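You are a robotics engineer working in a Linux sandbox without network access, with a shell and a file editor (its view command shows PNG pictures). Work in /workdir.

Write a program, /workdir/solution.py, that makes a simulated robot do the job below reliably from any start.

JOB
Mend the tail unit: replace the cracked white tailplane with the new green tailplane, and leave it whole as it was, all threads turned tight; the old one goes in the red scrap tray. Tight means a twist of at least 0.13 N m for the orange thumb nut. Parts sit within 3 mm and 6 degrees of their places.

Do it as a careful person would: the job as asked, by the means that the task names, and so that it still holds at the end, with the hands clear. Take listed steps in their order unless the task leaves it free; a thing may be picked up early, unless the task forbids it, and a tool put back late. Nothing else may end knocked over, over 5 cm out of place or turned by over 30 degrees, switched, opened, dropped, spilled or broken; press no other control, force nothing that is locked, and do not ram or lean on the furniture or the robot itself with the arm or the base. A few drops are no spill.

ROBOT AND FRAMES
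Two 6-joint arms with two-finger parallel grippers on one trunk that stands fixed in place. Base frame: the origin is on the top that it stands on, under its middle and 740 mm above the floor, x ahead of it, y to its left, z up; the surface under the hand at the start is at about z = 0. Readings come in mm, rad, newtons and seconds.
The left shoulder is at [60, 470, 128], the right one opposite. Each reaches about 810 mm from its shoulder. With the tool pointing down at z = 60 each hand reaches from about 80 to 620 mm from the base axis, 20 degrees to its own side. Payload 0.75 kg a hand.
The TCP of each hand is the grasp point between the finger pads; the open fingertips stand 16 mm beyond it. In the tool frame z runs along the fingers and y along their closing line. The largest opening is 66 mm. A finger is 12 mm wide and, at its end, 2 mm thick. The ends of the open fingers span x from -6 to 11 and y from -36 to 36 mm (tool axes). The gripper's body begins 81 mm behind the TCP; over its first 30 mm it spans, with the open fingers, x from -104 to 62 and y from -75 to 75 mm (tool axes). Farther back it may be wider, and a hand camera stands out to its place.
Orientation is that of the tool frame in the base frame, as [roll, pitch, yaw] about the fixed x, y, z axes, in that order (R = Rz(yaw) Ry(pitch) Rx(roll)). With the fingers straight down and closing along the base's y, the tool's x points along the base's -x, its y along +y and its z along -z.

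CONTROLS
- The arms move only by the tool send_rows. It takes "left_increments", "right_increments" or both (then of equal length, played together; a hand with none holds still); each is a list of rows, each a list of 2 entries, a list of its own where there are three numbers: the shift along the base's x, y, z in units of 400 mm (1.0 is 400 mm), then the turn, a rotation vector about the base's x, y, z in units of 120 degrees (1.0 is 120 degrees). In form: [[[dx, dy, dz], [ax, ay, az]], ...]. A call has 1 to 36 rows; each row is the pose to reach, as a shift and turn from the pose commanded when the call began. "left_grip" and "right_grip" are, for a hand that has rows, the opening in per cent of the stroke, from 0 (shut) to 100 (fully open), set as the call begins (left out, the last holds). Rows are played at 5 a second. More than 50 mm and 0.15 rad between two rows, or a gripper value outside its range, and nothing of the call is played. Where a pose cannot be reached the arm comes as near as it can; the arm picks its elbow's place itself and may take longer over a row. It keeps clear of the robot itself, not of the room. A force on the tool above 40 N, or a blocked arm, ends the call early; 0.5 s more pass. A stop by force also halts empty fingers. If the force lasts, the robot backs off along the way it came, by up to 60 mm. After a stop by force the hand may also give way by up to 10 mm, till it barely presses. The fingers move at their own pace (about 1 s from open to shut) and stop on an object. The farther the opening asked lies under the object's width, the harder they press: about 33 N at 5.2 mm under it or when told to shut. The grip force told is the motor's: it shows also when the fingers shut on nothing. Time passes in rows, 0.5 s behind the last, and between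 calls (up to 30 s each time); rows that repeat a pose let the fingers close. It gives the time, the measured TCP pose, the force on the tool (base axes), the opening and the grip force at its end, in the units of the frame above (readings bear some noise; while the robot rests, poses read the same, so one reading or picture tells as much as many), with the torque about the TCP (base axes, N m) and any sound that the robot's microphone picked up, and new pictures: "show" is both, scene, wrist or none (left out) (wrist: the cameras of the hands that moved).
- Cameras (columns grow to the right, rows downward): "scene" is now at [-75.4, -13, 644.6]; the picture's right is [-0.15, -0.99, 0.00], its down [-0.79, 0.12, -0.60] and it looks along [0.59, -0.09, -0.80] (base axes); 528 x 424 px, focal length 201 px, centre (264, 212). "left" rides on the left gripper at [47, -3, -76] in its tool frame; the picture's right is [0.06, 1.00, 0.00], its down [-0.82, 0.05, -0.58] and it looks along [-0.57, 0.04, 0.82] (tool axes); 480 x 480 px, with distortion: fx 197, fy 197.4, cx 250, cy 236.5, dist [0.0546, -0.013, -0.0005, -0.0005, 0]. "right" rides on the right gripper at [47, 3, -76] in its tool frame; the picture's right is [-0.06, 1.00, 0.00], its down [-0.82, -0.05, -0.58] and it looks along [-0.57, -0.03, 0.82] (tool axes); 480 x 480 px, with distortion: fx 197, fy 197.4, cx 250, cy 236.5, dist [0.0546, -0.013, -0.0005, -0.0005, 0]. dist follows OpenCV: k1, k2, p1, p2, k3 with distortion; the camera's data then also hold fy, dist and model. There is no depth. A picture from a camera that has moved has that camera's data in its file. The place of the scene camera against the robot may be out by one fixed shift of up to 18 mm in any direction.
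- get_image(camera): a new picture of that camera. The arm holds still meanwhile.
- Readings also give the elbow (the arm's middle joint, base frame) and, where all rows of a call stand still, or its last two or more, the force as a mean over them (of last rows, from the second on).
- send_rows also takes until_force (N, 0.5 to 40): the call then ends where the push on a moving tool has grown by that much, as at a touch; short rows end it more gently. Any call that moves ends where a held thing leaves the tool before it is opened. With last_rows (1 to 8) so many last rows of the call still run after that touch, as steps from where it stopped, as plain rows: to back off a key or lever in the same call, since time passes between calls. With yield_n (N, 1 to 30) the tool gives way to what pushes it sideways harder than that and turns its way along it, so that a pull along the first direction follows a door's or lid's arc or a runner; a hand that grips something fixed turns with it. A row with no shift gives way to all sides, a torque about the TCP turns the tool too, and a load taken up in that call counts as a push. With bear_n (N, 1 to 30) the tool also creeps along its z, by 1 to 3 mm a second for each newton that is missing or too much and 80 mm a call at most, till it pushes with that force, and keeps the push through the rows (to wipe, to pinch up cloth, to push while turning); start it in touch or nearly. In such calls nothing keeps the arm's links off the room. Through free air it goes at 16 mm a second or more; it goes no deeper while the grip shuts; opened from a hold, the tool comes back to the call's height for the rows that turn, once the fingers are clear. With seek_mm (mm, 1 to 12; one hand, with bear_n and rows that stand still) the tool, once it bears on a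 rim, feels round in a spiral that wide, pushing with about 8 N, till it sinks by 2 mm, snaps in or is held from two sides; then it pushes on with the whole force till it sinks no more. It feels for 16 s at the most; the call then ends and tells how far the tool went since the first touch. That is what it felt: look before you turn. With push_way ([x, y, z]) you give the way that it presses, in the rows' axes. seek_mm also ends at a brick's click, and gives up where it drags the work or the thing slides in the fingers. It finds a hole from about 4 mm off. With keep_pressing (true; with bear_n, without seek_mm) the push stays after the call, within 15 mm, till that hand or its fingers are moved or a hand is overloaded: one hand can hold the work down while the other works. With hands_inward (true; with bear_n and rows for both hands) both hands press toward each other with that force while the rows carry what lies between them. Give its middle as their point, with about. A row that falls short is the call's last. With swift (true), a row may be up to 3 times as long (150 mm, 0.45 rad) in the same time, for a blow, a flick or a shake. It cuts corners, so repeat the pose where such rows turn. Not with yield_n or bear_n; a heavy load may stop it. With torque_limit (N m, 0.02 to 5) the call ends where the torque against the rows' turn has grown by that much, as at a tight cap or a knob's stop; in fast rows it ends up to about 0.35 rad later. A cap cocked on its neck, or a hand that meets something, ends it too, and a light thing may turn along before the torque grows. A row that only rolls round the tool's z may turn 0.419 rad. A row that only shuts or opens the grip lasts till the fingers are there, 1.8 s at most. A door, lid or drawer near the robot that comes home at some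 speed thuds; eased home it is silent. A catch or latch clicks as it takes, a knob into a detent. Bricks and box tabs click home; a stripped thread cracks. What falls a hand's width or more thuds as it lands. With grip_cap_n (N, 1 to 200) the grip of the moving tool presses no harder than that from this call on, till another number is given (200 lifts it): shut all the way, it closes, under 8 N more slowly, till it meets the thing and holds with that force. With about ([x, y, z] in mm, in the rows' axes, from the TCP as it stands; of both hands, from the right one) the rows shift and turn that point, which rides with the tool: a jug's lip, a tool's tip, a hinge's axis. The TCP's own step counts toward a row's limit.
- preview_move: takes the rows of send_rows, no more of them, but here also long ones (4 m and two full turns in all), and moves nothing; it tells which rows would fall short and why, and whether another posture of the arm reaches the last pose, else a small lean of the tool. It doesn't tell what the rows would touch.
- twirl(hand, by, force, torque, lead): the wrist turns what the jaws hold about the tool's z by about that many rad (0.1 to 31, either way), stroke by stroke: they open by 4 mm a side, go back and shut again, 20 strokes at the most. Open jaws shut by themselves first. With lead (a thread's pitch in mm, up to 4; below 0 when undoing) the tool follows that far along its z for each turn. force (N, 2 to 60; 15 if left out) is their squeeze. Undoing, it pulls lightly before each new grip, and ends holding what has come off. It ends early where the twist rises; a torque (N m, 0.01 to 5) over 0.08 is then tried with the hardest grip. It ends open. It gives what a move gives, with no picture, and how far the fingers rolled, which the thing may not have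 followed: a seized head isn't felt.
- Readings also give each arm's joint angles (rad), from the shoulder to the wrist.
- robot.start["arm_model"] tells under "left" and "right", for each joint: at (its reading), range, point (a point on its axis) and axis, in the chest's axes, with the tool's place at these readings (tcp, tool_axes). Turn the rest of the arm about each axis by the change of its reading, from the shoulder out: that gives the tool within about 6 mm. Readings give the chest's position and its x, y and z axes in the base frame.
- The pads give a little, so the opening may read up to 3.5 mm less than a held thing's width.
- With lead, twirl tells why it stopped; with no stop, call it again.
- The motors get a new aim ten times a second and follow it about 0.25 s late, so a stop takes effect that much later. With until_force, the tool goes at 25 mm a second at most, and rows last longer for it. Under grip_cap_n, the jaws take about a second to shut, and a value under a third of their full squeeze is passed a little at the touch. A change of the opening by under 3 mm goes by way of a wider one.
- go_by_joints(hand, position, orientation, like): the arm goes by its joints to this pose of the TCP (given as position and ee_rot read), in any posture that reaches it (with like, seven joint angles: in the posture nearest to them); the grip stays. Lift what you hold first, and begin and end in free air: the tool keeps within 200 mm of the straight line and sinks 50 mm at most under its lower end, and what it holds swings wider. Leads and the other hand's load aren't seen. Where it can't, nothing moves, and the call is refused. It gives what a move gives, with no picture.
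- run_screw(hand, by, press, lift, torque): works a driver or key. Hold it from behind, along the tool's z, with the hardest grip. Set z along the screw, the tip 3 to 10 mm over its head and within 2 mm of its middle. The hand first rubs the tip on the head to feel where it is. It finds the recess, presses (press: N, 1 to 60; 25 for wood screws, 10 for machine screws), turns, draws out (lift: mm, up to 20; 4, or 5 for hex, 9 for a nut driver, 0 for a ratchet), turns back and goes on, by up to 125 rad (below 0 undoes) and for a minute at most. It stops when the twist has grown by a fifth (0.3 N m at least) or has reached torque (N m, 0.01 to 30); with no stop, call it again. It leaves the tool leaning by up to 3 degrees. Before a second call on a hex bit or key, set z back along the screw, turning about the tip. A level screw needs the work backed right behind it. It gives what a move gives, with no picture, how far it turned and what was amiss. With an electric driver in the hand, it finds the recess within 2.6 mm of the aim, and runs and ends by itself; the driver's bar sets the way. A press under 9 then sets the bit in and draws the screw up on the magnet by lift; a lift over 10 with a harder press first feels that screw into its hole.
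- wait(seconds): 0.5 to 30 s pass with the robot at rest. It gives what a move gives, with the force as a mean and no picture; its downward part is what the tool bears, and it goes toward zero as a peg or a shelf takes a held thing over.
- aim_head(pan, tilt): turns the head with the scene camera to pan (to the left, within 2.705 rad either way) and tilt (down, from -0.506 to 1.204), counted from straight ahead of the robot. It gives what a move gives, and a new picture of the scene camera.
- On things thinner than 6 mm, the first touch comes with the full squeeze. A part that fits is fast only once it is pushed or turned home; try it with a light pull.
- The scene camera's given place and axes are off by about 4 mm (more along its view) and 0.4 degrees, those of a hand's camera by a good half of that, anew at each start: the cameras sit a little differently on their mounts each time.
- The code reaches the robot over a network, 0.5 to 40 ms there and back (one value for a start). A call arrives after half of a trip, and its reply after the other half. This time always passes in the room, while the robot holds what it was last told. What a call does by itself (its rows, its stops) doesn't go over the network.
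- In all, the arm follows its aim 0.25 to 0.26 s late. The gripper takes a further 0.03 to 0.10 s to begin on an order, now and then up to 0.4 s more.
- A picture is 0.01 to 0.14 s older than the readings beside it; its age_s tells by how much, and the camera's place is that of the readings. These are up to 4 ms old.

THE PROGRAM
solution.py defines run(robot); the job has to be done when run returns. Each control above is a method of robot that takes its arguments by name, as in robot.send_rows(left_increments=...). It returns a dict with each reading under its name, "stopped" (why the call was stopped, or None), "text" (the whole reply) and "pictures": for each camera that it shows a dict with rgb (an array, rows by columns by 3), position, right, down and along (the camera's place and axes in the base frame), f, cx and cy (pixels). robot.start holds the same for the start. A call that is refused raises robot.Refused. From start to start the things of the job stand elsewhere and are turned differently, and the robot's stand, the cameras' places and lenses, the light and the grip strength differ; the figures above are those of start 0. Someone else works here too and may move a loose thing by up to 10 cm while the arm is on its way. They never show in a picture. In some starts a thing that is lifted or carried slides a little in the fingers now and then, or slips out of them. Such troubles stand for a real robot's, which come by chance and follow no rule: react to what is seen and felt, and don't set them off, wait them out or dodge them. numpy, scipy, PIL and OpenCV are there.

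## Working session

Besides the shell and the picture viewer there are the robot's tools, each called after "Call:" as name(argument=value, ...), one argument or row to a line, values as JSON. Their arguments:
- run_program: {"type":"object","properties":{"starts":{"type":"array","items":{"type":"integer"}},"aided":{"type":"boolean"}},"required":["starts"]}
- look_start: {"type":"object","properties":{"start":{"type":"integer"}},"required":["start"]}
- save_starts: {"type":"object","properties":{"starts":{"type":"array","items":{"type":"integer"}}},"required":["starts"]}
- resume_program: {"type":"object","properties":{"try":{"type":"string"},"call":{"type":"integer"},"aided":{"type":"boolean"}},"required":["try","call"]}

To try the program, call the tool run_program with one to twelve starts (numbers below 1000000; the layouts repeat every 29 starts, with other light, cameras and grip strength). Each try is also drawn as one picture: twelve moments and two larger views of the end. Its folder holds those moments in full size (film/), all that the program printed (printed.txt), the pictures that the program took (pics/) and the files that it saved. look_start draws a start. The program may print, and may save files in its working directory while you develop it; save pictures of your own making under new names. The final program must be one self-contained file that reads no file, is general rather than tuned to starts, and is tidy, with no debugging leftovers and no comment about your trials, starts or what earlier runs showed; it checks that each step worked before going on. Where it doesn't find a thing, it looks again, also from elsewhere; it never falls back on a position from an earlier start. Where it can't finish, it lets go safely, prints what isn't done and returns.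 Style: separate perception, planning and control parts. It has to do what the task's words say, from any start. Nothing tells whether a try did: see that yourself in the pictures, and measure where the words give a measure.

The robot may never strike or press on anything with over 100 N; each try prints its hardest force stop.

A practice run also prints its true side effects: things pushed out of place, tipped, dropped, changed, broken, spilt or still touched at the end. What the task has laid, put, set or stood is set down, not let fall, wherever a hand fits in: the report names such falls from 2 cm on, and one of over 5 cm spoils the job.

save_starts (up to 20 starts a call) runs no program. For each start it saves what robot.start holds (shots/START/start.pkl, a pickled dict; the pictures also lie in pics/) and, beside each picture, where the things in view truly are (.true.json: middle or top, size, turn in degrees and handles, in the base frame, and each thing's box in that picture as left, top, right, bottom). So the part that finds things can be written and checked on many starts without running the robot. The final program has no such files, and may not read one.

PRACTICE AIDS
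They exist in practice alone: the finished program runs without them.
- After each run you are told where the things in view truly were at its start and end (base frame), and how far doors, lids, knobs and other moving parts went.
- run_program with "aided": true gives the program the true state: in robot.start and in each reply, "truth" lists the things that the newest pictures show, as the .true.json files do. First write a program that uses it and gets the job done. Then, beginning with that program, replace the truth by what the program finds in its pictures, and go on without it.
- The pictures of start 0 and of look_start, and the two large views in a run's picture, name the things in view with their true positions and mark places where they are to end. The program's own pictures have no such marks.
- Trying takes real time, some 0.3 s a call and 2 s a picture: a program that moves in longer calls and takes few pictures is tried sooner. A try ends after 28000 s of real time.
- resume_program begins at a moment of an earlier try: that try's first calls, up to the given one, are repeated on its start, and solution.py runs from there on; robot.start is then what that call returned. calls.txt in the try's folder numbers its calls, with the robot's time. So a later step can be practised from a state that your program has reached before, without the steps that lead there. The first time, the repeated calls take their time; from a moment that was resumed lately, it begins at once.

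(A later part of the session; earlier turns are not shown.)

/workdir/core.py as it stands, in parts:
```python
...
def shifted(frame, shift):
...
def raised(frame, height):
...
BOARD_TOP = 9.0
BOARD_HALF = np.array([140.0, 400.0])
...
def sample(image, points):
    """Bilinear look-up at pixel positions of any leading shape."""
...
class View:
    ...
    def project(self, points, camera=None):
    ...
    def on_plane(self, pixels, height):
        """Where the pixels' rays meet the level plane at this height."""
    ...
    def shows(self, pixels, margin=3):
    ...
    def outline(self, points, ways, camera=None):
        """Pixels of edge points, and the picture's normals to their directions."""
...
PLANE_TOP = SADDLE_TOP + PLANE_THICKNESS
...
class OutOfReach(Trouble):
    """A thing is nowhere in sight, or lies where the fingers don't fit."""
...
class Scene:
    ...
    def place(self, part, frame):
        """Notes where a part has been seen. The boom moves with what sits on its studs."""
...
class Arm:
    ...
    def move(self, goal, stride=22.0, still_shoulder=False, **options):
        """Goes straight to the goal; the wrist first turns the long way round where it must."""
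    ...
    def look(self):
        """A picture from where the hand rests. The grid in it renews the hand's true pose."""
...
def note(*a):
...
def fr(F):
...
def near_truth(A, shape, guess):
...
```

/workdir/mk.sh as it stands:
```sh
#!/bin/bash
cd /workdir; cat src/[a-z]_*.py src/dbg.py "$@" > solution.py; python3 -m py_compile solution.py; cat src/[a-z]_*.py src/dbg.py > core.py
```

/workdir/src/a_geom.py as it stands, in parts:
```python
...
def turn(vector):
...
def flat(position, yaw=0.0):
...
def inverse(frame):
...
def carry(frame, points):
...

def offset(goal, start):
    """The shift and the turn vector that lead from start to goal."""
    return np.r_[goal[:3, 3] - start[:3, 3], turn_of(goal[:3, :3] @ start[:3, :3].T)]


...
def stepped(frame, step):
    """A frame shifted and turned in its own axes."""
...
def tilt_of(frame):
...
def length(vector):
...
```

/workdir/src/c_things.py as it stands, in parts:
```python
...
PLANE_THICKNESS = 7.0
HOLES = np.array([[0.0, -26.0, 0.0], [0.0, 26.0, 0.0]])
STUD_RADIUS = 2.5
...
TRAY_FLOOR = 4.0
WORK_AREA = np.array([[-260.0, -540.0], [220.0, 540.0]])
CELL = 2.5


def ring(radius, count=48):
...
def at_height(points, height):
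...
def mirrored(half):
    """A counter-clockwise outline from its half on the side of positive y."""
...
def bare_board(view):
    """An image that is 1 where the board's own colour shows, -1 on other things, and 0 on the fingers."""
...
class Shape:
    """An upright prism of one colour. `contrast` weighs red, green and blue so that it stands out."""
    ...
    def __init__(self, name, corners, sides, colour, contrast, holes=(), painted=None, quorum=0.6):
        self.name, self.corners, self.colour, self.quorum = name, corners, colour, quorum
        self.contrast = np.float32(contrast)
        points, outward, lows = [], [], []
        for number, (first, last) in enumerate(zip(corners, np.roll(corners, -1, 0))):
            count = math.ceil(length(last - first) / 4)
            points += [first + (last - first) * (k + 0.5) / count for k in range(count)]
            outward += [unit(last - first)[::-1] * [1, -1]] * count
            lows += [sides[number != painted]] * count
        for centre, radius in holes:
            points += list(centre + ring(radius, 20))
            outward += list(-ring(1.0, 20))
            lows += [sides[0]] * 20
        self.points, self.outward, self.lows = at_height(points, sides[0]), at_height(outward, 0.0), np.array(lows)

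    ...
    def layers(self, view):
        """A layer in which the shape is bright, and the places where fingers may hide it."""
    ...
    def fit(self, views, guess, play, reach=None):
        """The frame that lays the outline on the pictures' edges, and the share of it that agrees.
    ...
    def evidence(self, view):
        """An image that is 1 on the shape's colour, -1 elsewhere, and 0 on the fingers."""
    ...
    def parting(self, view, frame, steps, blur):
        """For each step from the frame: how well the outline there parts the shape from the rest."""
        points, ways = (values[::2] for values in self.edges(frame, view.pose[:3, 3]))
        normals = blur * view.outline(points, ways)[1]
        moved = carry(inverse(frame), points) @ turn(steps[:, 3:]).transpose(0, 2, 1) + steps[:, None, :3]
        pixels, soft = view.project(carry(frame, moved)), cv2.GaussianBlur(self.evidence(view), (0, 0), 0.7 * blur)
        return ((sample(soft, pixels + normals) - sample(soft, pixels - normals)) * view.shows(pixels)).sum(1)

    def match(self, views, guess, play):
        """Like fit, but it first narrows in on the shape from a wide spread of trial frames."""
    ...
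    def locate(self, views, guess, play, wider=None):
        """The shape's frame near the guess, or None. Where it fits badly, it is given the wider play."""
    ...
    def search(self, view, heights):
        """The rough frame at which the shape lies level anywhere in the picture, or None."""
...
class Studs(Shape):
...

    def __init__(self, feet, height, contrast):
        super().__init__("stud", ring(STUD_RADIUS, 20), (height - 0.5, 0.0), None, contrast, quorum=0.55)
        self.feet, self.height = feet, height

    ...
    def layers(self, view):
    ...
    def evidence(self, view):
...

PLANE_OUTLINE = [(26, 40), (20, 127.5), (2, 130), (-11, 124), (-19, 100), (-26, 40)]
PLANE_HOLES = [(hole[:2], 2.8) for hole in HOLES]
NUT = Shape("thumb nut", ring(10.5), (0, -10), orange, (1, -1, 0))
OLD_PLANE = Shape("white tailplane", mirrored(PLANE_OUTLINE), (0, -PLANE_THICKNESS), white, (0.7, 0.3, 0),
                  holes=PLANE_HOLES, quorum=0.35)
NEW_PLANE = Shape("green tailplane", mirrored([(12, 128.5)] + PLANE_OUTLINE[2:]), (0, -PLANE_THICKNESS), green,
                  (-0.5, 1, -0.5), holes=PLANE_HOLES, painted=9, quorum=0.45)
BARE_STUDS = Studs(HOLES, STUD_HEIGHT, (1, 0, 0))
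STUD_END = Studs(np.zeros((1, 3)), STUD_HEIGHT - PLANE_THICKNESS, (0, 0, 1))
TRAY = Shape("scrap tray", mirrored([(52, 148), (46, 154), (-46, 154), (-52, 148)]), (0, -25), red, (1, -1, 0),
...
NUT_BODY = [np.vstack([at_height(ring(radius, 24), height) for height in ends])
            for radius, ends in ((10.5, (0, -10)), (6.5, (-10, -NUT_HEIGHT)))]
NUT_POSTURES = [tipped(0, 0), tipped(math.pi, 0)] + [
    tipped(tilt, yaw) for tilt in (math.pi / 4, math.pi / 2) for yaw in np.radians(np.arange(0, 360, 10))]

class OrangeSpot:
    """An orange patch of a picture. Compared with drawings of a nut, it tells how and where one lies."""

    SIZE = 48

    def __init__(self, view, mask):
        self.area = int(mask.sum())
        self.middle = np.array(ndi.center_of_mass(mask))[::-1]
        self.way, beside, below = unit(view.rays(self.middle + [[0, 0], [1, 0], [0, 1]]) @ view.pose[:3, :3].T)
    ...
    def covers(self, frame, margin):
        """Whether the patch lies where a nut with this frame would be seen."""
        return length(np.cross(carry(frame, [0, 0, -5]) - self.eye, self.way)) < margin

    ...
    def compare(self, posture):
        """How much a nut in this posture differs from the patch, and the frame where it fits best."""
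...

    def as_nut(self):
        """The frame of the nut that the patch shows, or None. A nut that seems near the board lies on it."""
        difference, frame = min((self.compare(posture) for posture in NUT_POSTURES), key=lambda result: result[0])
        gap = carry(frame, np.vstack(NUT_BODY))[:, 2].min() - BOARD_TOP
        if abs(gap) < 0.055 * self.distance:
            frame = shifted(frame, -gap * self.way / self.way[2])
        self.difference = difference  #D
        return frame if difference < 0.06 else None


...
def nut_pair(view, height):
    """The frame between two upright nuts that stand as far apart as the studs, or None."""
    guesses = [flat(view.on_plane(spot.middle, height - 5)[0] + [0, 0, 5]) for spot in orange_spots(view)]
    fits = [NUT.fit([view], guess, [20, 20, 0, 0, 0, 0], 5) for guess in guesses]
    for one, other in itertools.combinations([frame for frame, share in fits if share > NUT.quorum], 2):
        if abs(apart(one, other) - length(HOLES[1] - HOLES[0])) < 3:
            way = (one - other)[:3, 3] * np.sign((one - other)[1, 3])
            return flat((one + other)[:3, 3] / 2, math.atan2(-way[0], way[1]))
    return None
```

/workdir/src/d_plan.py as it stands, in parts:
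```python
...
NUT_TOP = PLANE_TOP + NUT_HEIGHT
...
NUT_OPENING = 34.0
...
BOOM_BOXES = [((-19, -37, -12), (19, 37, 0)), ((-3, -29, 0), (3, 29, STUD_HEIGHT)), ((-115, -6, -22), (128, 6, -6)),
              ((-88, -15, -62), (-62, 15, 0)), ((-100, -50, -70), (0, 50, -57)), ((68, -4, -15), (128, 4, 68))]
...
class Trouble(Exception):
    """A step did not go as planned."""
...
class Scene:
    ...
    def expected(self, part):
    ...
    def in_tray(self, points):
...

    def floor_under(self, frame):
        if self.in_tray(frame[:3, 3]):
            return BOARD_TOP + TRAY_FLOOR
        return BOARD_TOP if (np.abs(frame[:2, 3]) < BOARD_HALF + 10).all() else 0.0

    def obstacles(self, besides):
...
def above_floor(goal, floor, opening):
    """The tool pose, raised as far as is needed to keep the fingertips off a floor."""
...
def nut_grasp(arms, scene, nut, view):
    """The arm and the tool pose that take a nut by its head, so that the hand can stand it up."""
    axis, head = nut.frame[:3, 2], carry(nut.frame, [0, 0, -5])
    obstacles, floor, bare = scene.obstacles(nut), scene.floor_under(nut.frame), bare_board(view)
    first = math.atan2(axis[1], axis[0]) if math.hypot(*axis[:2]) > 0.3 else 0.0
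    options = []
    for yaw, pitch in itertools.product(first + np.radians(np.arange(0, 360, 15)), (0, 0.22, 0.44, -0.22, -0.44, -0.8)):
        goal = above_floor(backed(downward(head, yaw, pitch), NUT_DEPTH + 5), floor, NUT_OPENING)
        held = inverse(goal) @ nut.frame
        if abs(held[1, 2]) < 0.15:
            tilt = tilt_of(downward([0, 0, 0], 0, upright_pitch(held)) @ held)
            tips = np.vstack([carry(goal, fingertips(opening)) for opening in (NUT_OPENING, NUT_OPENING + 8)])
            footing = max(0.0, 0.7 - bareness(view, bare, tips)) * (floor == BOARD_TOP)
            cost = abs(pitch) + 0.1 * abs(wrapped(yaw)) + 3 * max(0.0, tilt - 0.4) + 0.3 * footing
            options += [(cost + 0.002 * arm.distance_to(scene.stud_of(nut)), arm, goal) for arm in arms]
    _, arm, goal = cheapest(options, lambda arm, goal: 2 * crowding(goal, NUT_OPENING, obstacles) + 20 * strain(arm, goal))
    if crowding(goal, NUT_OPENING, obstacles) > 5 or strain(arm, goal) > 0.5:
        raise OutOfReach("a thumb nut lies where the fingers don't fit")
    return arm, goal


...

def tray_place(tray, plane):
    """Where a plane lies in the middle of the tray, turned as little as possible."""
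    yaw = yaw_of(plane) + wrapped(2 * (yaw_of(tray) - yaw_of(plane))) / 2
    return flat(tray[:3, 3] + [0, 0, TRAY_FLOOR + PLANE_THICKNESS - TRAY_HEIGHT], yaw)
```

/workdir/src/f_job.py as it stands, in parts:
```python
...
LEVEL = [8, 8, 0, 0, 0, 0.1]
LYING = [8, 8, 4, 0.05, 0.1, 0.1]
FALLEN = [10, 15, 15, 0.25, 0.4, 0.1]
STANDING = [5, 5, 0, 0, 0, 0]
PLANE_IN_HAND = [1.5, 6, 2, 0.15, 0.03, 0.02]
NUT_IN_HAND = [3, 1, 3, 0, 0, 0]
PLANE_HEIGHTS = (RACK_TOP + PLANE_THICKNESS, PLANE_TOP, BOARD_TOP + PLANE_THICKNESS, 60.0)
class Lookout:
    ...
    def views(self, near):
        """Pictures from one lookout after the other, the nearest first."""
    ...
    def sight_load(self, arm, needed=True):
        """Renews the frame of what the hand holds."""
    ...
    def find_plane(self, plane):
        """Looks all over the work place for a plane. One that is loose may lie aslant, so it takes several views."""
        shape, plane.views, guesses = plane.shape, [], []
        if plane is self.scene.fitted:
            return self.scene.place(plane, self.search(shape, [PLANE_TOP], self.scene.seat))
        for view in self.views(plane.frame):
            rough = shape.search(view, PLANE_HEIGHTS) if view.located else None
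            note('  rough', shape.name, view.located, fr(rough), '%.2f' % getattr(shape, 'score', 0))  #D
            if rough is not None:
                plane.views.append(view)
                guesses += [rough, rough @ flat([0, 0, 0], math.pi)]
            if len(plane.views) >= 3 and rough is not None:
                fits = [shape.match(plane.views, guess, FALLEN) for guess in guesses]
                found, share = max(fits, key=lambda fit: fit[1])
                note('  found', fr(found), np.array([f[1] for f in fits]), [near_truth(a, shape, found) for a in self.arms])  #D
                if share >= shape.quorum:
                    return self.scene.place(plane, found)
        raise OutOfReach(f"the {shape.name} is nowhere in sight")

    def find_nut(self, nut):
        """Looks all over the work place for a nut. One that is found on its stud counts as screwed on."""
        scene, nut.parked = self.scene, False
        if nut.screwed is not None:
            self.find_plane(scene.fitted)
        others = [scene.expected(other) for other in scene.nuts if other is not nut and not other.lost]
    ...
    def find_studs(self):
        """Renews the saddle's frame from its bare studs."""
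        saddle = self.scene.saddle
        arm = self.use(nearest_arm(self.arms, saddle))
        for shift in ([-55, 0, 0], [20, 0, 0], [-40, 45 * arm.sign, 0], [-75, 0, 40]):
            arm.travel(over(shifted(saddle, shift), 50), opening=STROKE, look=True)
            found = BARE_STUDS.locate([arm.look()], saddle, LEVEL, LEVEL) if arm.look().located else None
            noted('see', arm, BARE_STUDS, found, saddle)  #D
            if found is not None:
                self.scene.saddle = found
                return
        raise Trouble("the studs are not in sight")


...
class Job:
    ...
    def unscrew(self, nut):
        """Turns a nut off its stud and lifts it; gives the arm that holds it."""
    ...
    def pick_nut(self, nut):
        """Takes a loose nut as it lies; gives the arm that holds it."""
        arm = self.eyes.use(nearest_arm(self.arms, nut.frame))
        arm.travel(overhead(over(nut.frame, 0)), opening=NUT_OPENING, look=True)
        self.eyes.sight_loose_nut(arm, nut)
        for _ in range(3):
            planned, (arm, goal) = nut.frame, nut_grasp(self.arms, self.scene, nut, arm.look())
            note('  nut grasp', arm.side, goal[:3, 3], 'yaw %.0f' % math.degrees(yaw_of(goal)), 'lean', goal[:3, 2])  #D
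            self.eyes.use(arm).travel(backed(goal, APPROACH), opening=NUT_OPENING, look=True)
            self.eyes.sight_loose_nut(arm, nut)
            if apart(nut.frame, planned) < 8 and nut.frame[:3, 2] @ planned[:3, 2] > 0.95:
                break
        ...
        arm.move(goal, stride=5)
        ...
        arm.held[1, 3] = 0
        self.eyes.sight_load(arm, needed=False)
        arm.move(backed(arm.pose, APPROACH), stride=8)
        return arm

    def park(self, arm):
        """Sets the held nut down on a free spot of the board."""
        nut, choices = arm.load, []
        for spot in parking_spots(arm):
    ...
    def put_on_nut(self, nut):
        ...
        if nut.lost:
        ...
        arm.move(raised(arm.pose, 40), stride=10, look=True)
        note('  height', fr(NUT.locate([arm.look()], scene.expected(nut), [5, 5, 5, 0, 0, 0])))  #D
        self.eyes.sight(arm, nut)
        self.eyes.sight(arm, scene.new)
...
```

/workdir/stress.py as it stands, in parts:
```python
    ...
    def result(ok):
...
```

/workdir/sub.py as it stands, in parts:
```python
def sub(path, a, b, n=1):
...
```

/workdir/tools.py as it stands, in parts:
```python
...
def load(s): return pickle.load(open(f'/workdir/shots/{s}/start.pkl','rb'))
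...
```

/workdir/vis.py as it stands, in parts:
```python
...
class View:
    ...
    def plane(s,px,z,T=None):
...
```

```bash
cd /workdir && cat t46.py src/dbg.py stress.py inj.py full.py cfg.py
```

```text
from data import *
import time,sys
C=pickle.load(open('tmp/drops1.pkl','rb'))
def parting(self, view, frame, steps, blur):
    """outline contrast with normals per trial: inner/outer points in 3D"""
    ring_=self.points[:-40:4]; out=self.outward[:-40:4]
    d=blur*1.5
    pts=np.vstack([ring_-min(d,9)*out, ring_+d*out]); pts[:,2]=-3.5
    moved=pts@turn(steps[:,3:]).transpose(0,2,1)+steps[:,None,:3]
    px=view.project(carry(frame,moved)); soft=cv2.GaussianBlur(self.evidence(view),(0,0),0.5*blur)
    p=np.clip(px,0,479).round().astype(int)
    val=soft[p[...,1],p[...,0]]*view.shows(px); n=len(ring_)
    return val[:,:n].sum(1)-val[:,n:].sum(1)
def hunt(self,views,guess,play,N,keep,b0,its,seed):
    chance,limit=np.random.default_rng(seed),3*np.array(play,float)
    steps=chance.normal(0,play,(N,6))
    for blur in np.geomspace(b0,3,its):
        sc=sum(parting(self,v,guess,steps,blur) for v in views)
        o=np.argsort(-sc)[:keep]; best=steps[o]
        steps=np.repeat(best,1000//keep,0); steps=steps+chance.normal(0,np.array(play)*blur/b0*0.3,steps.shape); steps[::1000//keep]=best
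    return stepped(guess,best[0]),sc[o[0]]
def err(F,t):
    c=carry(F,[0,0,-3.5]); return length(c-t[0]), math.degrees(tilt_of(F))-min(t[2],180-t[2])
for c in C:
    for v in c['views']: v.image=np.float32(v.image)
    sh=OLD_PLANE if c['name']=='white' else NEW_PLANE
    V=c['views']; R=[r for r in c['roughs'] if r is not None]
    t0=time.time(); res=[]
    for k,r in enumerate(R[:3]):
        F,sc=hunt(sh,V,r,[20,35,25,0.35,0.5,0.25],4000,50,10,8,k)
        for G in (F,F@flat([-14*(sh is NEW_PLANE),0,0],math.pi)):
            res.append(sh.match(V,G,[5,10,6,0.08,0.25,0.04]))
    b=max(res,key=lambda r:r[1])
    print(c['run'],c['name'],c['truth'][2],len(V),'err %.0f %.0f'%err(b[0],c['truth']),np.array([r[1] for r in res]),'%.1fs'%(time.time()-t0))
    for v in c['views']: v.image=None
    sh.evidence.cache_clear(); sh.layers.cache_clear()

import pickle, traceback, time
np.set_printoptions(precision=2, suppress=True, linewidth=200)
LOG = []; NOTES = []
def note(*a):
    NOTES.append('[%d] ' % len(LOG) + ' '.join(str(x) for x in a))
class Spy:
    def __init__(self, robot):
        self._r = robot; self.start = robot.start; self.Refused = robot.Refused
        LOG.append(('start', {}, robot.start))
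    def __getattr__(self, name):
        f = getattr(self._r, name)
        def g(**kw):
            r = f(**kw)
            if name != 'preview_move': LOG.append((name, kw, r))
            return r
        return g
def dump():
    pickle.dump(LOG, open('log.pkl', 'wb')); open('notes.txt', 'w').write('\n'.join(NOTES) + '\n')
def truth(r, name):
    return [t for t in (r.get('truth') or []) if name in t['name']]
def show(arm, tag, goal=None):
    p = arm.pose
    m = arm.miss(goal) if goal is not None else np.zeros(6)
    note(tag, arm.side[0], 'at', p[:3, 3], 'tilt', np.degrees(p[:2, 2]), 'yaw %.1f' % math.degrees(yaw_of(p)), 'miss', m[:3], np.degrees(m[3:]), 'F', arm.reply[arm.side + '_force'], 'Mz', arm.reply[arm.side + '_wrist_torque'][2], 'w', arm.opening, arm.reply['stopped'], 't', arm.reply['clock'])
def extra(r):
    return ' | '.join(l for l in r['text'].split('\n') if not any(l.startswith(k) for k in ('left_', 'right_', 'chest', 'head', 'clock', 'truth')))
def run(robot):
    try:
        experiment(Spy(robot))
    except Exception:
        note(traceback.format_exc()); print("EXC", traceback.format_exc().splitlines()[-1])
    finally:
        dump()
def dq(A): return np.round(1000 * (A.command - A.angles)).astype(int)
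def tru(A, *names):
    b = [t for t in LOG[0][2].get('truth') or [] if 'board' in t['name']]
    b = np.r_[b[0]['centre'][:2], 0] if b else np.zeros(3)
    return [(t['name'].split()[-1][:4], (np.array(t['centre']) - b).tolist(), t['yaw'], t['tilt']) for n in names for t in truth(A.reply, n) if 'centre' in t]
def fr(F):
    return None if F is None else '%s %s' % (F[:3, 3], np.degrees(turn_of(F[:3, :3])))
NAMES = {NUT: 'nut', OLD_PLANE: 'white', NEW_PLANE: 'green', TRAY: 'tray', BARE_STUDS: 'boom', STUD_END: 'boom '}
def near_truth(A, shape, guess):
    t = tru(A, NAMES[shape].strip())
    return min(t, key=lambda x: length(np.array(x[1]) - guess[:3, 3]))[1:] if t else None
def noted(tag, arm, shape, found, guess):
    alt = shape.__dict__.pop('alt', None)
    note('  ' + tag, NAMES[shape], arm.side[0], '' if arm.look().located else 'UNLOCATED', None if found is None else '%s %s d %s' % (found[:3, 3], np.degrees(turn_of(found[:3, :3])).round(1), (found - guess)[:3, 3].round(1)), 'share %.2f' % getattr(shape, 'share', 0), '' if alt is None else 'alt %.2f %.2f' % alt, near_truth(arm, shape, guess) or '')
def parts(job):
    return job.scene.nuts + [job.scene.old, job.scene.new]
def snapshot(job):
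    P = parts(job); ix = lambda p: None if p is None else P.index(p)
    d = dict(done=job.__dict__.get('done', 0), saddle=job.scene.saddle, origin=job.scene.origin, tray=job.scene.tray, rack=job.scene.rack, fitted=ix(job.scene.fitted), twists=[job.twists[n] for n in job.scene.nuts],
             parts=[(p.frame, p.lost, p.screwed, p.parked) for p in P], arms=[dict(board=a.board, mount=a.mount, error=a.error, held=a.held, load=ix(a.load), command=a.command) for a in job.arms])
    SNAPS.append((len(LOG) - 1, pickle.loads(pickle.dumps(d)))); pickle.dump(SNAPS, open('snaps.pkl', 'wb'))
SNAPS = []
import zlib
def experiment(robot):
    rng = np.random.default_rng(zlib.crc32(robot.start['pictures']['left']['rgb'].tobytes()) + SEED)
    job = Job(robot); sc = job.scene; steps = job.steps(); job.done = 0
    global print
    say = print; print = lambda *a: None
    def do(step, troubled=False):
        ok = job.attempt(step, troubled); snapshot(job); return ok
    def drop(arm, a, b, lowa, lowb):
        u = rng.random()
        if u < 0.2: F = pose(a[:3, :3], [*a[:2, 3], rng.uniform(lowa, 170)])
        elif u < 0.8 or lowb is None:
            F = displaced(a, offset(b, a) * rng.random()); F[2, 3] = 170
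        else: F = pose(b[:3, :3], [*b[:2, 3], rng.uniform(lowb, 170)])
        goal = F @ inverse(arm.held) if arm.load.shape is not NUT else over(F, 4)
        arm.travel(goal)
        arm.play([arm.command], opening=arm.opening + 8); arm.play([arm.command] * 3, opening=0)
        note('DROP', arm.load.shape.name, F[:3, 3]); snapshot(job)
    def result(ok):
        a = job.arms[0]; a.seen = None; a.reply['pictures'] = {}; a.look()
        note('RESULT', ok, tru(a, 'boom', 'tray'), a.reply['clock'])
        return ok
    for name, step in steps[:3]:
        do(step); job.done += 1
    for k in range(N_WHITE):
        box = []
        if not do(lambda: box.append(job.pick_plane(sc.old, tray_place(sc.tray, sc.expected(sc.old))))): return
        drop(box[0], sc.seat, tray_place(sc.tray, sc.seat), 110, None)
        if not result(do(job.scrap_old_plane, True)): return
    do(job.scrap_old_plane); job.done = 6
    def rerack():
        if sc.new.lost: job.eyes.find_plane(sc.new)
        if not lies_at(sc.new.frame, sc.rack, 12): job.lay_down(job.pick_plane(sc.new, sc.rack))
        if not lies_at(sc.new.frame, sc.rack, 12): raise Trouble('not on rack')
    for k in range(N_GREEN):
        box = []
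        if not do(lambda: box.append(job.pick_plane(sc.new, sc.seat, usual_only=True))): return
        drop(box[0], sc.rack, sc.seat, 50, 110)
        if not result(do(rerack, True)): return
    if not do(job.fit_new_plane): return
    job.done = 7
    for k in range(N_NUT):
        nut = sc.nuts[k % 2]; box = []
        def get():
            if nut.lost: job.eyes.find_nut(nut)
            box.append(job.fetch_nut(nut))
        if not do(get): return
        drop(box[0], flat([-35, 220 * box[0].sign, 23]), flat(sc.stud_of(nut)[:3, 3] + [14, 0, 0]), 40, 125)
        def back():
            if nut.lost: job.eyes.find_nut(nut)
            if nut.screwed is not None: job.park(job.unscrew(nut))
            else: job.park(job.fetch_nut(nut))
        if not result(do(back, True)): return
    say('all done')
import zlib
def experiment(robot):
    rng = np.random.default_rng(zlib.crc32(robot.start['pictures']['left']['rgb'].tobytes()) + SEED)
    job = Job(robot); P = parts(job)
    plan = {}
    for key, p in WANT.items():
        if rng.random() < p: plan[key] = int(rng.integers(1, 5))
    note('PLAN', plan)
    orig = Arm.play
    def play(self, commands, opening=None, look=False, **options):
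        if self.load is not None and len(commands) > 2 and opening is None:
            i = P.index(self.load)
            key = ['rnut', 'lnut', 'white', 'green'][i] + ('' if i > 1 else 'B' if job.scene.fitted is job.scene.new else 'A')
            if key in plan:
                plan[key] -= 1
                if plan[key] == 0:
                    del plan[key]
                    m = int(rng.integers(1, len(commands)))
                    orig(self, commands[:m]); orig(self, [self.command], opening=self.opening + 8); orig(self, [self.command] * 3, opening=0)
                    note('INJECT', key, 'at', self.pose[:3, 3])
                    self.command = self.angles
                    raise Trouble('injected slip')
        return orig(self, commands, opening, look, **options)
    Arm.play = play
    job.run()
def experiment(robot):
    Job(robot).run()
SEED=0; N_WHITE=3; N_GREEN=3; N_NUT=4
```

```bash
cd /workdir && cp -r src old/src_v3 && cat sub.py data.py | head -80; cat drift.py sres.py | head -80
```

```text
def sub(path, a, b, n=1):
    path='/workdir/src/'+path
    s=open(path).read(); assert s.count(a)>=1, (path,a); assert n==0 or s.count(a)==1, ('many',path,a); open(path,'w').write(s.replace(a,b))
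from core import *
from tools import *
import json,glob,os
np.set_printoptions(precision=2, suppress=True, linewidth=200)
def board(s):
    t=json.load(open(f'/workdir/shots/{s%29}/pics/000_scene.true.json'))['things']
    b=[x for x in t if 'board' in x['name']][0]['centre']; return flat([b[0],b[1],0])
def views(run,locate=True):
    """(index, side, view, reply) of all hand pictures of a run"""
    s=int(run.rstrip('/').split('start')[1].split('_')[0]); B=board(s)
    L=pickle.load(open(run+'/log.pkl','rb')); out=[]
    for i,e in enumerate(L):
        r=e[-1]
        if not isinstance(r,dict): continue
        for c,p in (r.get('pictures') or {}).items():
            if c=='scene': continue
            v=View(p); v.pose=inverse(B)@v.pose; v.located=False
            if locate:
                f=GridFit(v).solve()
                if f is not None: v.pose=f; v.located=True
            out.append((i,c,v,r))
    return out
def startviews(s):
    st=load(s); out=[]
    for c in ('left','right'):
        v=View(st['pictures'][c]); v.pose=inverse(board(s))@v.pose; f=GridFit(v).solve(); v.located=f is not None
        if v.located: v.pose=f
        out.append((0,c,v,st))
    return out
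def ortho(v,centre,z,half,res=0.25):
    xs=np.arange(half[0],-half[0],-res)+centre[0]; ys=np.arange(half[1],-half[1],-res)+centre[1]
    X,Y=np.meshgrid(xs,ys,indexing='ij'); P=np.stack([X,Y,np.full_like(X,z)],-1)
    px=v.project(P).astype(np.float32)
    return np.clip(cv2.remap(v.image,px[...,0],px[...,1],cv2.INTER_CUBIC),0,255).astype(np.uint8)
"""drift.py RUNPREFIX: per-run summary"""
import sys,glob,pickle,re,math,numpy as np
for d in sorted(glob.glob('runs/'+sys.argv[1]+'*')):
    N=open(d+'/notes.txt').read().split('\n')
    S=pickle.load(open(d+'/snaps.pkl','rb')); out=[]
    for k in (3,9):
        s=[x[1]['saddle'] for x in S if x[1]['done']==k]
        if s: out.append('%.1f,%.1f,%.0f'%(s[0][0,3]+20,s[0][1,3],math.degrees(math.atan2(-s[0][0,1],s[0][1,1]))))
    st=[float(re.search(r'step (\S+)',l).group(1)) for l in N if '   step ' in l]
    ends=[a for a,b in zip(st,st[1:]+[-99]) if b<a]
    hs=[re.search(r'height \[.*? +(\S+?) *\]',l).group(1) for l in N if 'height [' in l]
    t=[l.split()[-1] for l in N if 'STEP DONE' in l][-1:]
    tr=[l.split()[0]+re.sub(' +',' ',re.split('TROUBLE|INJECT',l)[1].strip())[:45] for l in N if 'TROUBLE' in l and 'injected' not in l or 'INJECT' in l]
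    print(d[5:],' | '.join(out),'end',*ends,'h',*hs,'t',*t,tr, open(d+'/printed.txt').read().strip().split('\n')[-1][:40])
import sys,glob,re
for d in sorted(glob.glob('runs/'+sys.argv[1]+'*')):
    print(d[5:]); cur=''
    for l in open(d+'/notes.txt'):
        l=re.sub(r' +',' ',l.strip()).replace('.0,',',').replace('.0]',']').replace("'",'').replace('[ ','[')
        if 'DROP' in l: cur='  '+re.sub(r'\.\d*','',l).replace('DROP ','').replace(' tailplane','').replace('thumb ','')
        elif 'found' in l and '->' not in cur: cur+=' -> '+re.search(r'\[\(.*?\)|\[None.*?\)|$',l).group(0)
        elif 'hunt' in l and 'None' not in l and '->' not in cur: cur+=' -> '+re.sub(r'\.\d*','',l.split('] [')[1]+']')
        elif 'TROUBLE' in l: cur+=' !'+l.split()[0]+' '.join(l.split('TROUBLE')[1].split()[-4:])[:30]
        elif 'RESULT' in l:
            m=re.search(r'boom, \[(.*?), (.*?),.*?\], (.*?),',l)
            print(cur,'=>',l.split()[2],'boom',*(m.groups() if m else ())); cur=''
    if cur: print(cur,'END')
```

```bash
cd /workdir && cat > ed1.py <<'EOF'
from sub import sub
sub('c_things.py','''PLANE_OUTLINE = [(26, 40), (20, 127.5), (2, 130), (-11, 124), (-19, 100), (-26, 40)]
PLANE_HOLES = [(hole[:2], 2.8) for hole in HOLES]
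NUT = Shape("thumb nut", ring(10.5), (0, -10), orange, (1, -1, 0))
OLD_PLANE = Shape("white tailplane", mirrored(PLANE_OUTLINE), (0, -PLANE_THICKNESS), white, (0.7, 0.3, 0),
                  holes=PLANE_HOLES, quorum=0.35)
NEW_PLANE = Shape("green tailplane", mirrored([(12, 128.5)] + PLANE_OUTLINE[2:]), (0, -PLANE_THICKNESS), green,
                  (-0.5, 1, -0.5), holes=PLANE_HOLES, painted=9, quorum=0.45)
''','''class Plane(Shape):
    """A tailplane, given by half its outline. One that has been dropped may lean on something at any angle."""

    FALLEN = np.array([20, 35, 25, 0.35, 0.5, 0.25])

    def __init__(self, name, half, colour, contrast, **options):
        holes = [(hole[:2], 2.8) for hole in HOLES]
        super().__init__(name, mirrored(half), (0, -PLANE_THICKNESS), colour, contrast, holes, **options)
        self.rim = slice(0, -len(holes) * HOLE_POINTS, 4)
        self.end_for_end = flat([self.corners[:, 0].min() + self.corners[:, 0].max(), 0, 0], math.pi)

    def cover(self, view, frame, steps, blur):
        """For each step from the frame: how much more of the plane's colour shows inside the outline than outside."""
        soft, sums = cv2.GaussianBlur(self.evidence(view), (0, 0), 0.5 * blur), []
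        for distance in (-min(1.5 * blur, 9), 1.5 * blur):
            points = (self.points + distance * self.outward)[self.rim] - [0, 0, PLANE_THICKNESS / 2]
            pixels = view.project(carry(frame, carry_by_each(steps, points)))
            sums.append((sample(soft, pixels) * view.shows(pixels)).sum(1))
        return sums[0] - sums[1]

    def match_fallen(self, views, guess):
        """Like match, for a plane that lies anyhow near the guess."""
        chance = np.random.default_rng(0)
        steps = chance.normal(0, self.FALLEN, (4000, 6))
        for blur in np.geomspace(10, 3, 8):
            best = steps[np.argsort(-sum(self.cover(view, guess, steps, blur) for view in views))[:50]]
            steps = np.vstack([best, chance.normal(np.repeat(best, 19, 0), 0.03 * blur * self.FALLEN)])
        rough, play = stepped(guess, best[0]), [5, 10, 6, 0.08, 0.25, 0.04]
        return best_fit(self.match(views, frame, play) for frame in (rough, rough @ self.end_for_end))


def best_fit(fits):
    return max(fits, key=lambda fit: fit[1])


PLANE_OUTLINE = [(26, 40), (20, 127.5), (2, 130), (-11, 124), (-19, 100), (-26, 40)]
NUT = Shape("thumb nut", ring(10.5), (0, -10), orange, (1, -1, 0))
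OLD_PLANE = Plane("white tailplane", PLANE_OUTLINE, white, (0.7, 0.3, 0), quorum=0.35)
NEW_PLANE = Plane("green tailplane", [(12, 128.5)] + PLANE_OUTLINE[2:], green, (-0.5, 1, -0.5), painted=9, quorum=0.45)
''')
sub('c_things.py','''            points += list(centre + ring(radius, 20))
            outward += list(-ring(1.0, 20))
            lows += [sides[0]] * 20
''','''            points += list(centre + ring(radius, HOLE_POINTS))
            outward += list(-ring(1.0, HOLE_POINTS))
            lows += [sides[0]] * HOLE_POINTS
''')
sub('c_things.py','''CELL = 2.5
''','''CELL = 2.5
HOLE_POINTS = 20
''')
sub('c_things.py','''        moved = carry(inverse(frame), points) @ turn(steps[:, 3:]).transpose(0, 2, 1) + steps[:, None, :3]
        pixels, soft = view.project(carry(frame, moved)), cv2.GaussianBlur(self.evidence(view), (0, 0), 0.7 * blur)
''','''        pixels = view.project(carry(frame, carry_by_each(steps, carry(inverse(frame), points))))
        soft = cv2.GaussianBlur(self.evidence(view), (0, 0), 0.7 * blur)
''')
sub('a_geom.py','''def offset(goal, start):''','''def carry_by_each(steps, points):
    """The points, shifted and turned by each of many steps."""
    return points @ turn(steps[:, 3:]).transpose(0, 2, 1) + steps[:, None, :3]


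def offset(goal, start):''')
sub('f_job.py','''FALLEN = [10, 15, 15, 0.25, 0.4, 0.1]
''','')
sub('f_job.py','''        shape, plane.views, guesses = plane.shape, [], []
        if plane is self.scene.fitted:
            return self.scene.place(plane, self.search(shape, [PLANE_TOP], self.scene.seat))
        for view in self.views(plane.frame):
            rough = shape.search(view, PLANE_HEIGHTS) if view.located else None
            note('  rough', shape.name, view.located, fr(rough), '%.2f' % getattr(shape, 'score', 0))  #D
            if rough is not None:
                plane.views.append(view)
                guesses += [rough, rough @ flat([0, 0, 0], math.pi)]
            if len(plane.views) >= 3 and rough is not None:
                fits = [shape.match(plane.views, guess, FALLEN) for guess in guesses]
                found, share = max(fits, key=lambda fit: fit[1])
                note('  found', fr(found), np.array([f[1] for f in fits]), [near_truth(a, shape, found) for a in self.arms])  #D
                if share >= shape.quorum:
                    return self.scene.place(plane, found)
        raise OutOfReach(f"the {shape.name} is nowhere in sight")
''','''        shape, plane.views, guesses = plane.shape, [], []
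        if plane is self.scene.fitted:
            return self.scene.place(plane, self.search(shape, [PLANE_TOP], self.scene.seat))
        found, share = None, 0.0
        for view in self.views(plane.frame):
            rough = shape.search(view, PLANE_HEIGHTS) if view.located else None
            note('  rough', shape.name, view.located, fr(rough), '%.2f' % getattr(shape, 'score', 0))  #D
            if rough is None:
                continue
            plane.views.append(view)
            guesses.append(rough)
            if len(guesses) >= 3:
                found, share = best_fit(shape.match_fallen(plane.views, guess) for guess in guesses[-3:])
                note('  found', fr(found), '%.2f' % share, [near_truth(a, shape, found) for a in self.arms])  #D
                if share > 0.8:
                    break
        if 0 < len(guesses) < 3:
            found, share = best_fit(shape.match_fallen(plane.views, guess) for guess in guesses)
        if share < 0.55:
            raise OutOfReach(f"the {shape.name} is nowhere in sight")
        self.scene.place(plane, found)
''')
EOF
python3 ed1.py && ./mk.sh full.py && cat > t47.py <<'EOF'
from data import *
import time,sys
C=pickle.load(open('tmp/drops1.pkl','rb'))
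def err(F,t):
    c=carry(F,[0,0,-3.5]); return length(c-t[0]), math.degrees(tilt_of(F))-min(t[2],180-t[2])
for c in C:
    for v in c['views']: v.image=np.float32(v.image)
    sh=OLD_PLANE if c['name']=='white' else NEW_PLANE
    V=c['views']; R=[r for r in c['roughs'] if r is not None]
    t0=time.time(); res=[sh.match_fallen(V,r) for r in R[:3]]
    b=best_fit(res)
    print(c['run'],c['name'],c['truth'][2],len(V),'err %.0f %.0f'%err(b[0],c['truth']),np.array([r[1] for r in res]),'%.0fs'%(time.time()-t0))
    for v in c['views']: v.image=None
    sh.evidence.cache_clear(); sh.layers.cache_clear()
EOF
timeout 550 python3 t47.py
```

```text
029_start32 white 13 3 err 1 -0 [0.94 0.94 0.94] 3s
029_start32 white 110 3 err 1 -1 [0.41 0.35 0.92] 3s
029_start33 white 44 5 err 1 -0 [0.93 0.93 0.93] 4s
029_start42 white 43 4 err 1 -1 [0.97 0.38 0.97] 4s
029_start42 white 6 3 err 2 1 [0.95 0.95 0.95] 3s
029_start42 white 160 3 err 1 -1 [0.94 0.94 0.94] 3s
029_start42 green 23 3 err 1 -0 [0.91 0.91 0.91] 3s
029_start42 green 155 3 err 1 0 [0.99 0.99 0.99] 3s
029_start42 green 159 4 err 1 -1 [0.92 0.92 0.92] 4s
029_start43 white 13 3 err 2 -1 [0.97 0.97 0.97] 3s
029_start43 white 0 3 err 1 0 [0.96 0.96 0.96] 3s
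029_start43 white 0 3 err 3 6 [0.9 0.9 0.9] 3s
029_start43 green 0 2 err 1 3 [1. 1.] 1s
029_start43 green 39 3 err 1 0 [0.92 0.92 0.92] 3s
029_start43 green 164 3 err 1 0 [1. 1. 1.] 3s
029_start44 white 163 3 err 1 -0 [0.97 0.97 0.97] 3s
029_start44 white 135 4 err 0 -1 [0.32 0.91 0.35] 4s
029_start44 white 134 4 err 1 -1 [0.35 0.98 0.98] 4s
029_start44 green 163 3 err 1 0 [0.99 0.99 0.99] 3s
029_start44 green 7 5 err 1 -0 [0.98 0.98 0.98] 5s
029_start44 green 26 3 err 1 -0 [1. 1. 1.] 3s
029_start45 white 173 3 err 1 -0 [0.94 0.94 0.94] 3s
029_start45 white 174 3 err 2 1 [0.91 0.91 0.91] 3s
029_start45 white 180 3 err 1 0 [0.98 0.98 0.98] 3s
029_start45 green 0 2 err 1 2 [0.98 0.98] 1s
029_start45 green 144 4 err 1 4 [0.95 0.95 0.95] 4s
029_start45 green 166 4 err 1 -0 [0.93 0.93 0.93] 4s
```

```bash
cd /workdir && cat > ed2.py <<'EOF'
from sub import sub
sub('f_job.py','''            if rough is None:
                continue
            plane.views.append(view)
            guesses.append(rough)
            if len(guesses) >= 3:
                found, share = best_fit(shape.match_fallen(plane.views, guess) for guess in guesses[-3:])
                note('  found', fr(found), '%.2f' % share, [near_truth(a, shape, found) for a in self.arms])  #D
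                if share > 0.8:
                    break
        if 0 < len(guesses) < 3:
            found, share = best_fit(shape.match_fallen(plane.views, guess) for guess in guesses)
''','''            if rough is not None:
                plane.views.append(view)
                guesses.append(rough)
                found, share = best_fit(shape.match_fallen(plane.views, guess) for guess in guesses[-3:])
                note('  found' if len(guesses) > 2 else '  early', fr(found), '%.2f' % share, [near_truth(a, shape, found) for a in self.arms])  #D
                if share > 0.8 and len(guesses) >= 3:
                    break
''')
# nut seen against the fitted plane
sub('c_things.py','''    def as_nut(self):
        """The frame of the nut that the patch shows, or None. A nut that seems near the board lies on it."""
        difference, frame = min((self.compare(posture) for posture in NUT_POSTURES), key=lambda result: result[0])
        gap = carry(frame, np.vstack(NUT_BODY))[:, 2].min() - BOARD_TOP
        if abs(gap) < 0.055 * self.distance:
''','''    def at_height(self, height):
        return self.eye + self.way * (height - self.eye[2]) / self.way[2]

    def as_nut(self, floor, doubt):
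        """The frame of the nut that the patch shows, or None.

        The nut lies on the floor if it seems to, within the share `doubt` of its distance.
        """
        difference, frame = min((self.compare(posture) for posture in NUT_POSTURES), key=lambda result: result[0])
        gap = carry(frame, np.vstack(NUT_BODY))[:, 2].min() - floor
        if abs(gap) < doubt * self.distance:
''')
sub('d_plan.py','''    def floor_under(self, frame):
        if self.in_tray(frame[:3, 3]):
            return BOARD_TOP + TRAY_FLOOR
        return BOARD_TOP if (np.abs(frame[:2, 3]) < BOARD_HALF + 10).all() else 0.0
''','''    def on_fitted_plane(self, point):
        local = carry(inverse(self.seat), point)
        return self.fitted is not None and local[2] > 2 and (np.abs(local[:2]) < [26, 130]).all()

    def floor_under(self, point):
        if self.on_fitted_plane(point):
            return PLANE_TOP
        if self.in_tray(point):
            return BOARD_TOP + TRAY_FLOOR
        return BOARD_TOP if (np.abs(point[:2]) < BOARD_HALF + 10).all() else 0.0

    def nut_at(self, spot):
        """The frame of the loose nut that an orange patch shows, or None."""
        if self.on_fitted_plane(spot.at_height(PLANE_TOP + 7)):
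            return spot.as_nut(PLANE_TOP, 0.3)
        return spot.as_nut(self.floor_under(spot.at_height(BOARD_TOP + 7)), 0.055)
''')
sub('d_plan.py','scene.floor_under(nut.frame), bare_board(view)','scene.floor_under(nut.frame[:3, 3]), bare_board(view)')
EOF
grep -n "floor_under\|as_nut" src/*.py
```

```text
src/c_things.py:319:    def as_nut(self):
src/d_plan.py:94:    def floor_under(self, frame):
src/d_plan.py:229:    obstacles, floor, bare = scene.obstacles(nut), scene.floor_under(nut.frame), bare_board(view)
src/d_plan.py:257:    obstacles, floor = scene.obstacles(plane), scene.floor_under(plane.frame)
src/f_job.py:62:        found = max(spots, key=lambda spot: spot.area).as_nut() if spots else None
src/f_job.py:129:                found = None if any(spot.covers(other, 12) for other in others) else spot.as_nut()
src/f_job.py:302:        goal = above_floor(shifted(goal, (nut.frame - planned)[:3, 3]), self.scene.floor_under(nut.frame), NUT_OPENING)
src/f_job.py:356:        goal = above_floor(plane.frame @ grasp, self.scene.floor_under(plane.frame), STROKE)
src/f_job.py:382:        arm.move(above_floor(raised(place, 0.5) @ inverse(arm.held), scene.floor_under(place), 54), stride=6)
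```

```bash
cd /workdir && cat >> ed2.py <<'EOF'
sub('d_plan.py','''    axis, head = nut.frame[:3, 2], carry(nut.frame, [0, 0, -5])
    obstacles, floor, bare = scene.obstacles(nut), scene.floor_under(nut.frame[:3, 3]), bare_board(view)''','''    axis, head = nut.frame[:3, 2], head_of(nut.frame)
    obstacles, floor, bare = scene.obstacles(nut), scene.floor_under(head), bare_board(view)''')
sub('d_plan.py','scene.floor_under(plane.frame)','scene.floor_under(plane.frame[:3, 3])')
sub('f_job.py','self.scene.floor_under(plane.frame)','self.scene.floor_under(plane.frame[:3, 3])')
sub('f_job.py','''        arm.move(above_floor(raised(place, 0.5) @ inverse(arm.held), scene.floor_under(place), 54), stride=6)''',
'''        arm.move(above_floor(raised(place, 0.5) @ inverse(arm.held), scene.floor_under(place[:3, 3]), 54), stride=6)''')
sub('f_job.py','''        goal = above_floor(shifted(goal, (nut.frame - planned)[:3, 3]), self.scene.floor_under(nut.frame), NUT_OPENING)
''','''        floor = self.scene.floor_under(head_of(nut.frame))
        goal = above_floor(shifted(goal, head_of(nut.frame) - head_of(planned)), floor, NUT_OPENING)
''')
sub('f_job.py','max(spots, key=lambda spot: spot.area).as_nut() if','self.scene.nut_at(max(spots, key=lambda spot: spot.area)) if')
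sub('f_job.py','else spot.as_nut()','else scene.nut_at(spot)')
sub('c_things.py','''class OrangeSpot:''','''def head_of(nut):
    """The middle of the head of a nut with this frame."""
    return carry(nut, [0, 0, -5])


class OrangeSpot:''')
sub('c_things.py','np.cross(carry(frame, [0, 0, -5]) - self.eye','np.cross(head_of(frame) - self.eye')
sub('c_things.py','flat(view.on_plane(spot.middle, height - 5)[0] + [0, 0, 5])','flat(spot.at_height(height - 5) + [0, 0, 5])')
# way out from under the boom
sub('d_plan.py','''def tray_place(''','''def way_out(scene, plane, hand):
    """The shift toward the hand's side that brings a plane out from under the boom, if it lies there."""
    points = carry(inverse(scene.saddle) @ plane, at_height(np.mgrid[-26:27:13, -130:131:10].reshape(2, -1).T, 0.0))
    side = np.sign((inverse(scene.saddle) @ hand)[1, 3])
    distance = 0.0
    for low, high in BOOM_BOXES:
        under = (points[:, 0] > low[0] - 5) & (points[:, 0] < high[0] + 5) & (points[:, 2] < low[2])
        distance = np.max(high[1] + 8 - side * points[under, 1], initial=distance)
    return side * distance * scene.saddle[:3, 1]


def tray_place(''')
sub('f_job.py','''        self.eyes.sight_load(arm, needed=False)
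        arm.move(raised(arm.pose, 32), stride=3, look=True)
''','''        self.eyes.sight_load(arm, needed=False)
        sideways = way_out(self.scene, plane.frame, arm.pose)
        note('  way out', sideways)  #D
        if sideways.any():
            arm.move(shifted(arm.pose, sideways + [0, 0, 10]), stride=6)
        arm.move(raised(arm.pose, 32), stride=3, look=True)
''')
sub('f_job.py','''        note('  height', fr(NUT.locate([arm.look()], scene.expected(nut), [5, 5, 5, 0, 0, 0])))  #D
''','''        seen = NUT.locate([arm.look()], scene.expected(nut), UPRIGHT) if arm.look().located else None
        note('  height', fr(seen))  #D
        if seen is not None and seen[2, 3] > NUT_TOP + 3:
            self.twists[nut].clear()
            self.park(self.unscrew(nut))
            raise Trouble("the thumb nut has jammed above the tailplane")
''')
sub('f_job.py','''STANDING = [5, 5, 0, 0, 0, 0]
''','''STANDING = [5, 5, 0, 0, 0, 0]
UPRIGHT = [5, 5, 5, 0, 0, 0]
''')
EOF
python3 ed2.py && ./mk.sh full.py && grep -n "way_out" -A12 src/d_plan.py | head -20
```

```text
290:def way_out(scene, plane, hand):
291-    """The shift toward the hand's side that brings a plane out from under the boom, if it lies there."""
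292-    points = carry(inverse(scene.saddle) @ plane, at_height(np.mgrid[-26:27:13, -130:131:10].reshape(2, -1).T, 0.0))
293-    side = np.sign((inverse(scene.saddle) @ hand)[1, 3])
294-    distance = 0.0
295-    for low, high in BOOM_BOXES:
296-        under = (points[:, 0] > low[0] - 5) & (points[:, 0] < high[0] + 5) & (points[:, 2] < low[2])
297-        distance = np.max(high[1] + 8 - side * points[under, 1], initial=distance)
298-    return side * distance * scene.saddle[:3, 1]
299-
300-
301-def tray_place(tray, plane):
302-    """Where a plane lies in the middle of the tray, turned as little as possible."""
```

```bash
cd /workdir && cat > ed3.py <<'EOF'
from sub import sub
sub('d_plan.py','''    side = np.sign((inverse(scene.saddle) @ hand)[1, 3])
    distance = 0.0
    for low, high in BOOM_BOXES:
        under = (points[:, 0] > low[0] - 5) & (points[:, 0] < high[0] + 5) & (points[:, 2] < low[2])
        distance = np.max(high[1] + 8 - side * points[under, 1], initial=distance)
''','''    side, distance = np.sign((inverse(scene.saddle) @ hand)[1, 3]), 0.0
    for low, high in BOOM_BOXES:
        lower = points[(points[:, 0] > low[0] - 5) & (points[:, 0] < high[0] + 5) & (points[:, 2] < low[2])]
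        if (np.abs(lower[:, 1]) < high[1] + 5).any():
            distance = max(distance, high[1] + 8 - (side * lower[:, 1]).min())
''')
EOF
python3 ed3.py && grep -h "see boom " runs/02[3-9]*/notes.txt | grep -v "see boom  " | grep -o "share [0-9.]*" | sort | uniq -c | awk '{printf "%s:%s ",$3,$1}'; echo; grep -h "see boom  " runs/02[3-9]*/notes.txt | grep -o "share [0-9.]*" | sort | uniq -c | awk '{printf "%s:%s ",$3,$1}'; echo; grep -H "see boom " runs/02[3-9]*/notes.txt | grep -v "see boom  " | grep -E "None|share 0.[0-7]" | cut -c1-220
```

```text
0.00:1 0.19:1 0.29:1 0.37:1 0.49:1 0.50:2 0.54:1 0.55:1 0.56:1 0.57:2 0.65:2 0.92:2 0.93:1 0.94:3 0.95:4 0.96:3 0.97:5 0.98:3 0.99:2 1.00:9 
0.53:2 0.60:2 0.62:3 0.65:3 0.68:2 0.70:4 0.72:3 0.75:8 0.78:5 0.80:4 0.82:2 0.85:5 0.88:2 0.90:2 0.93:2 0.95:2 0.97:1 1.00:2 
runs/029_start44/notes.txt:[400]   see boom l  None share 0.00 alt 0.00 0.00 ([-17.0, 30.0, 78.0], -93.0, 0)
runs/029_start44/notes.txt:[403]   see boom l  None share 0.37 alt 0.00 0.37 ([-17.0, 30.0, 78.0], -93.0, 0)
runs/029_start44/notes.txt:[406]   see boom l  [-18.39 -21.15  79.  ] [-0.  -0.  14.9] d [  2.3 -20.   -0. ] share 0.65 alt 0.00 0.65 ([-17.0, 30.0, 78.0], -93.0, 0)
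runs/029_start44/notes.txt:[478]   see boom r  [-17.61 -20.87  79.  ] [-0.  -0.  16.8] d [0.8 0.3 0. ] share 0.57 alt 0.57 0.00 ([-17.0, 30.0, 78.0], -93.0, 0)
runs/029_start44/notes.txt:[528]   see boom r  None share 0.50 alt 0.50 0.35 ([-17.0, 30.0, 78.0], -93.0, 0)
runs/029_start44/notes.txt:[531]   see boom r  None share 0.55 alt 0.55 0.55 ([-17.0, 30.0, 78.0], -93.0, 0)
runs/029_start44/notes.txt:[534]   see boom r  None share 0.19 alt 0.00 0.19 ([-17.0, 30.0, 78.0], -93.0, 0)
runs/029_start44/notes.txt:[537]   see boom r  None share 0.50 alt 0.50 0.55 ([-17.0, 30.0, 78.0], -93.0, 0)
runs/029_start44/notes.txt:[548]   see boom r  None share 0.54 alt 0.54 0.27 ([-17.0, 30.0, 78.0], -93.0, 0)
runs/029_start44/notes.txt:[551]   see boom r  None share 0.49 alt 0.49 0.54 ([-17.0, 30.0, 78.0], -93.0, 0)
runs/029_start44/notes.txt:[554]   see boom r  None share 0.29 alt 0.00 0.29 ([-17.0, 30.0, 78.0], -93.0, 0)
runs/029_start44/notes.txt:[557]   see boom r  [-10.61 -17.29  79.  ] [-0. -0. 34.] d [ 7.   3.6 -0. ] share 0.65 alt 0.50 0.65 ([-17.0, 30.0, 78.0], -93.0, 0)
runs/029_start44/notes.txt:[606]   see boom r  [ -8.7  -16.18  79.  ] [-0.  -0.  38.8] d [1.9 1.1 0. ] share 0.56 alt 0.56 0.57 ([-17.0, 30.0, 78.0], -93.0, 0)
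runs/029_start44/notes.txt:[651]   see boom r  [ -8.8  -16.26  79.  ] [-0.  -0.  38.7] d [-0.1 -0.1  0. ] share 0.57 alt 0.57 0.58 ([-17.0, 30.0, 78.0], -93.0, 0)
```

```bash
cd /workdir && cat > ed4.py <<'EOF'
from sub import sub
sub('c_things.py','''    def __init__(self, feet, height, contrast):
        super().__init__("stud", ring(STUD_RADIUS, 20), (height - 0.5, 0.0), None, contrast, quorum=0.55)''','''    def __init__(self, feet, height, contrast, quorum):
        super().__init__("stud", ring(STUD_RADIUS, 20), (height - 0.5, 0.0), None, contrast, quorum=quorum)''')
sub('c_things.py','STUD_HEIGHT, (1, 0, 0))','STUD_HEIGHT, (1, 0, 0), quorum=0.75)')
sub('c_things.py','STUD_HEIGHT - PLANE_THICKNESS, (0, 0, 1))','STUD_HEIGHT - PLANE_THICKNESS, (0, 0, 1), quorum=0.55)')
sub('f_job.py','''LYING = [''','''PUSHED = [14, 14, 0, 0, 0, 0.15]
LYING = [''')
sub('f_job.py','BARE_STUDS.locate([arm.look()], saddle, LEVEL, LEVEL)','BARE_STUDS.locate([arm.look()], saddle, LEVEL, PUSHED)')
EOF
python3 ed4.py && ./mk.sh full.py
```

```text
(no output)
```

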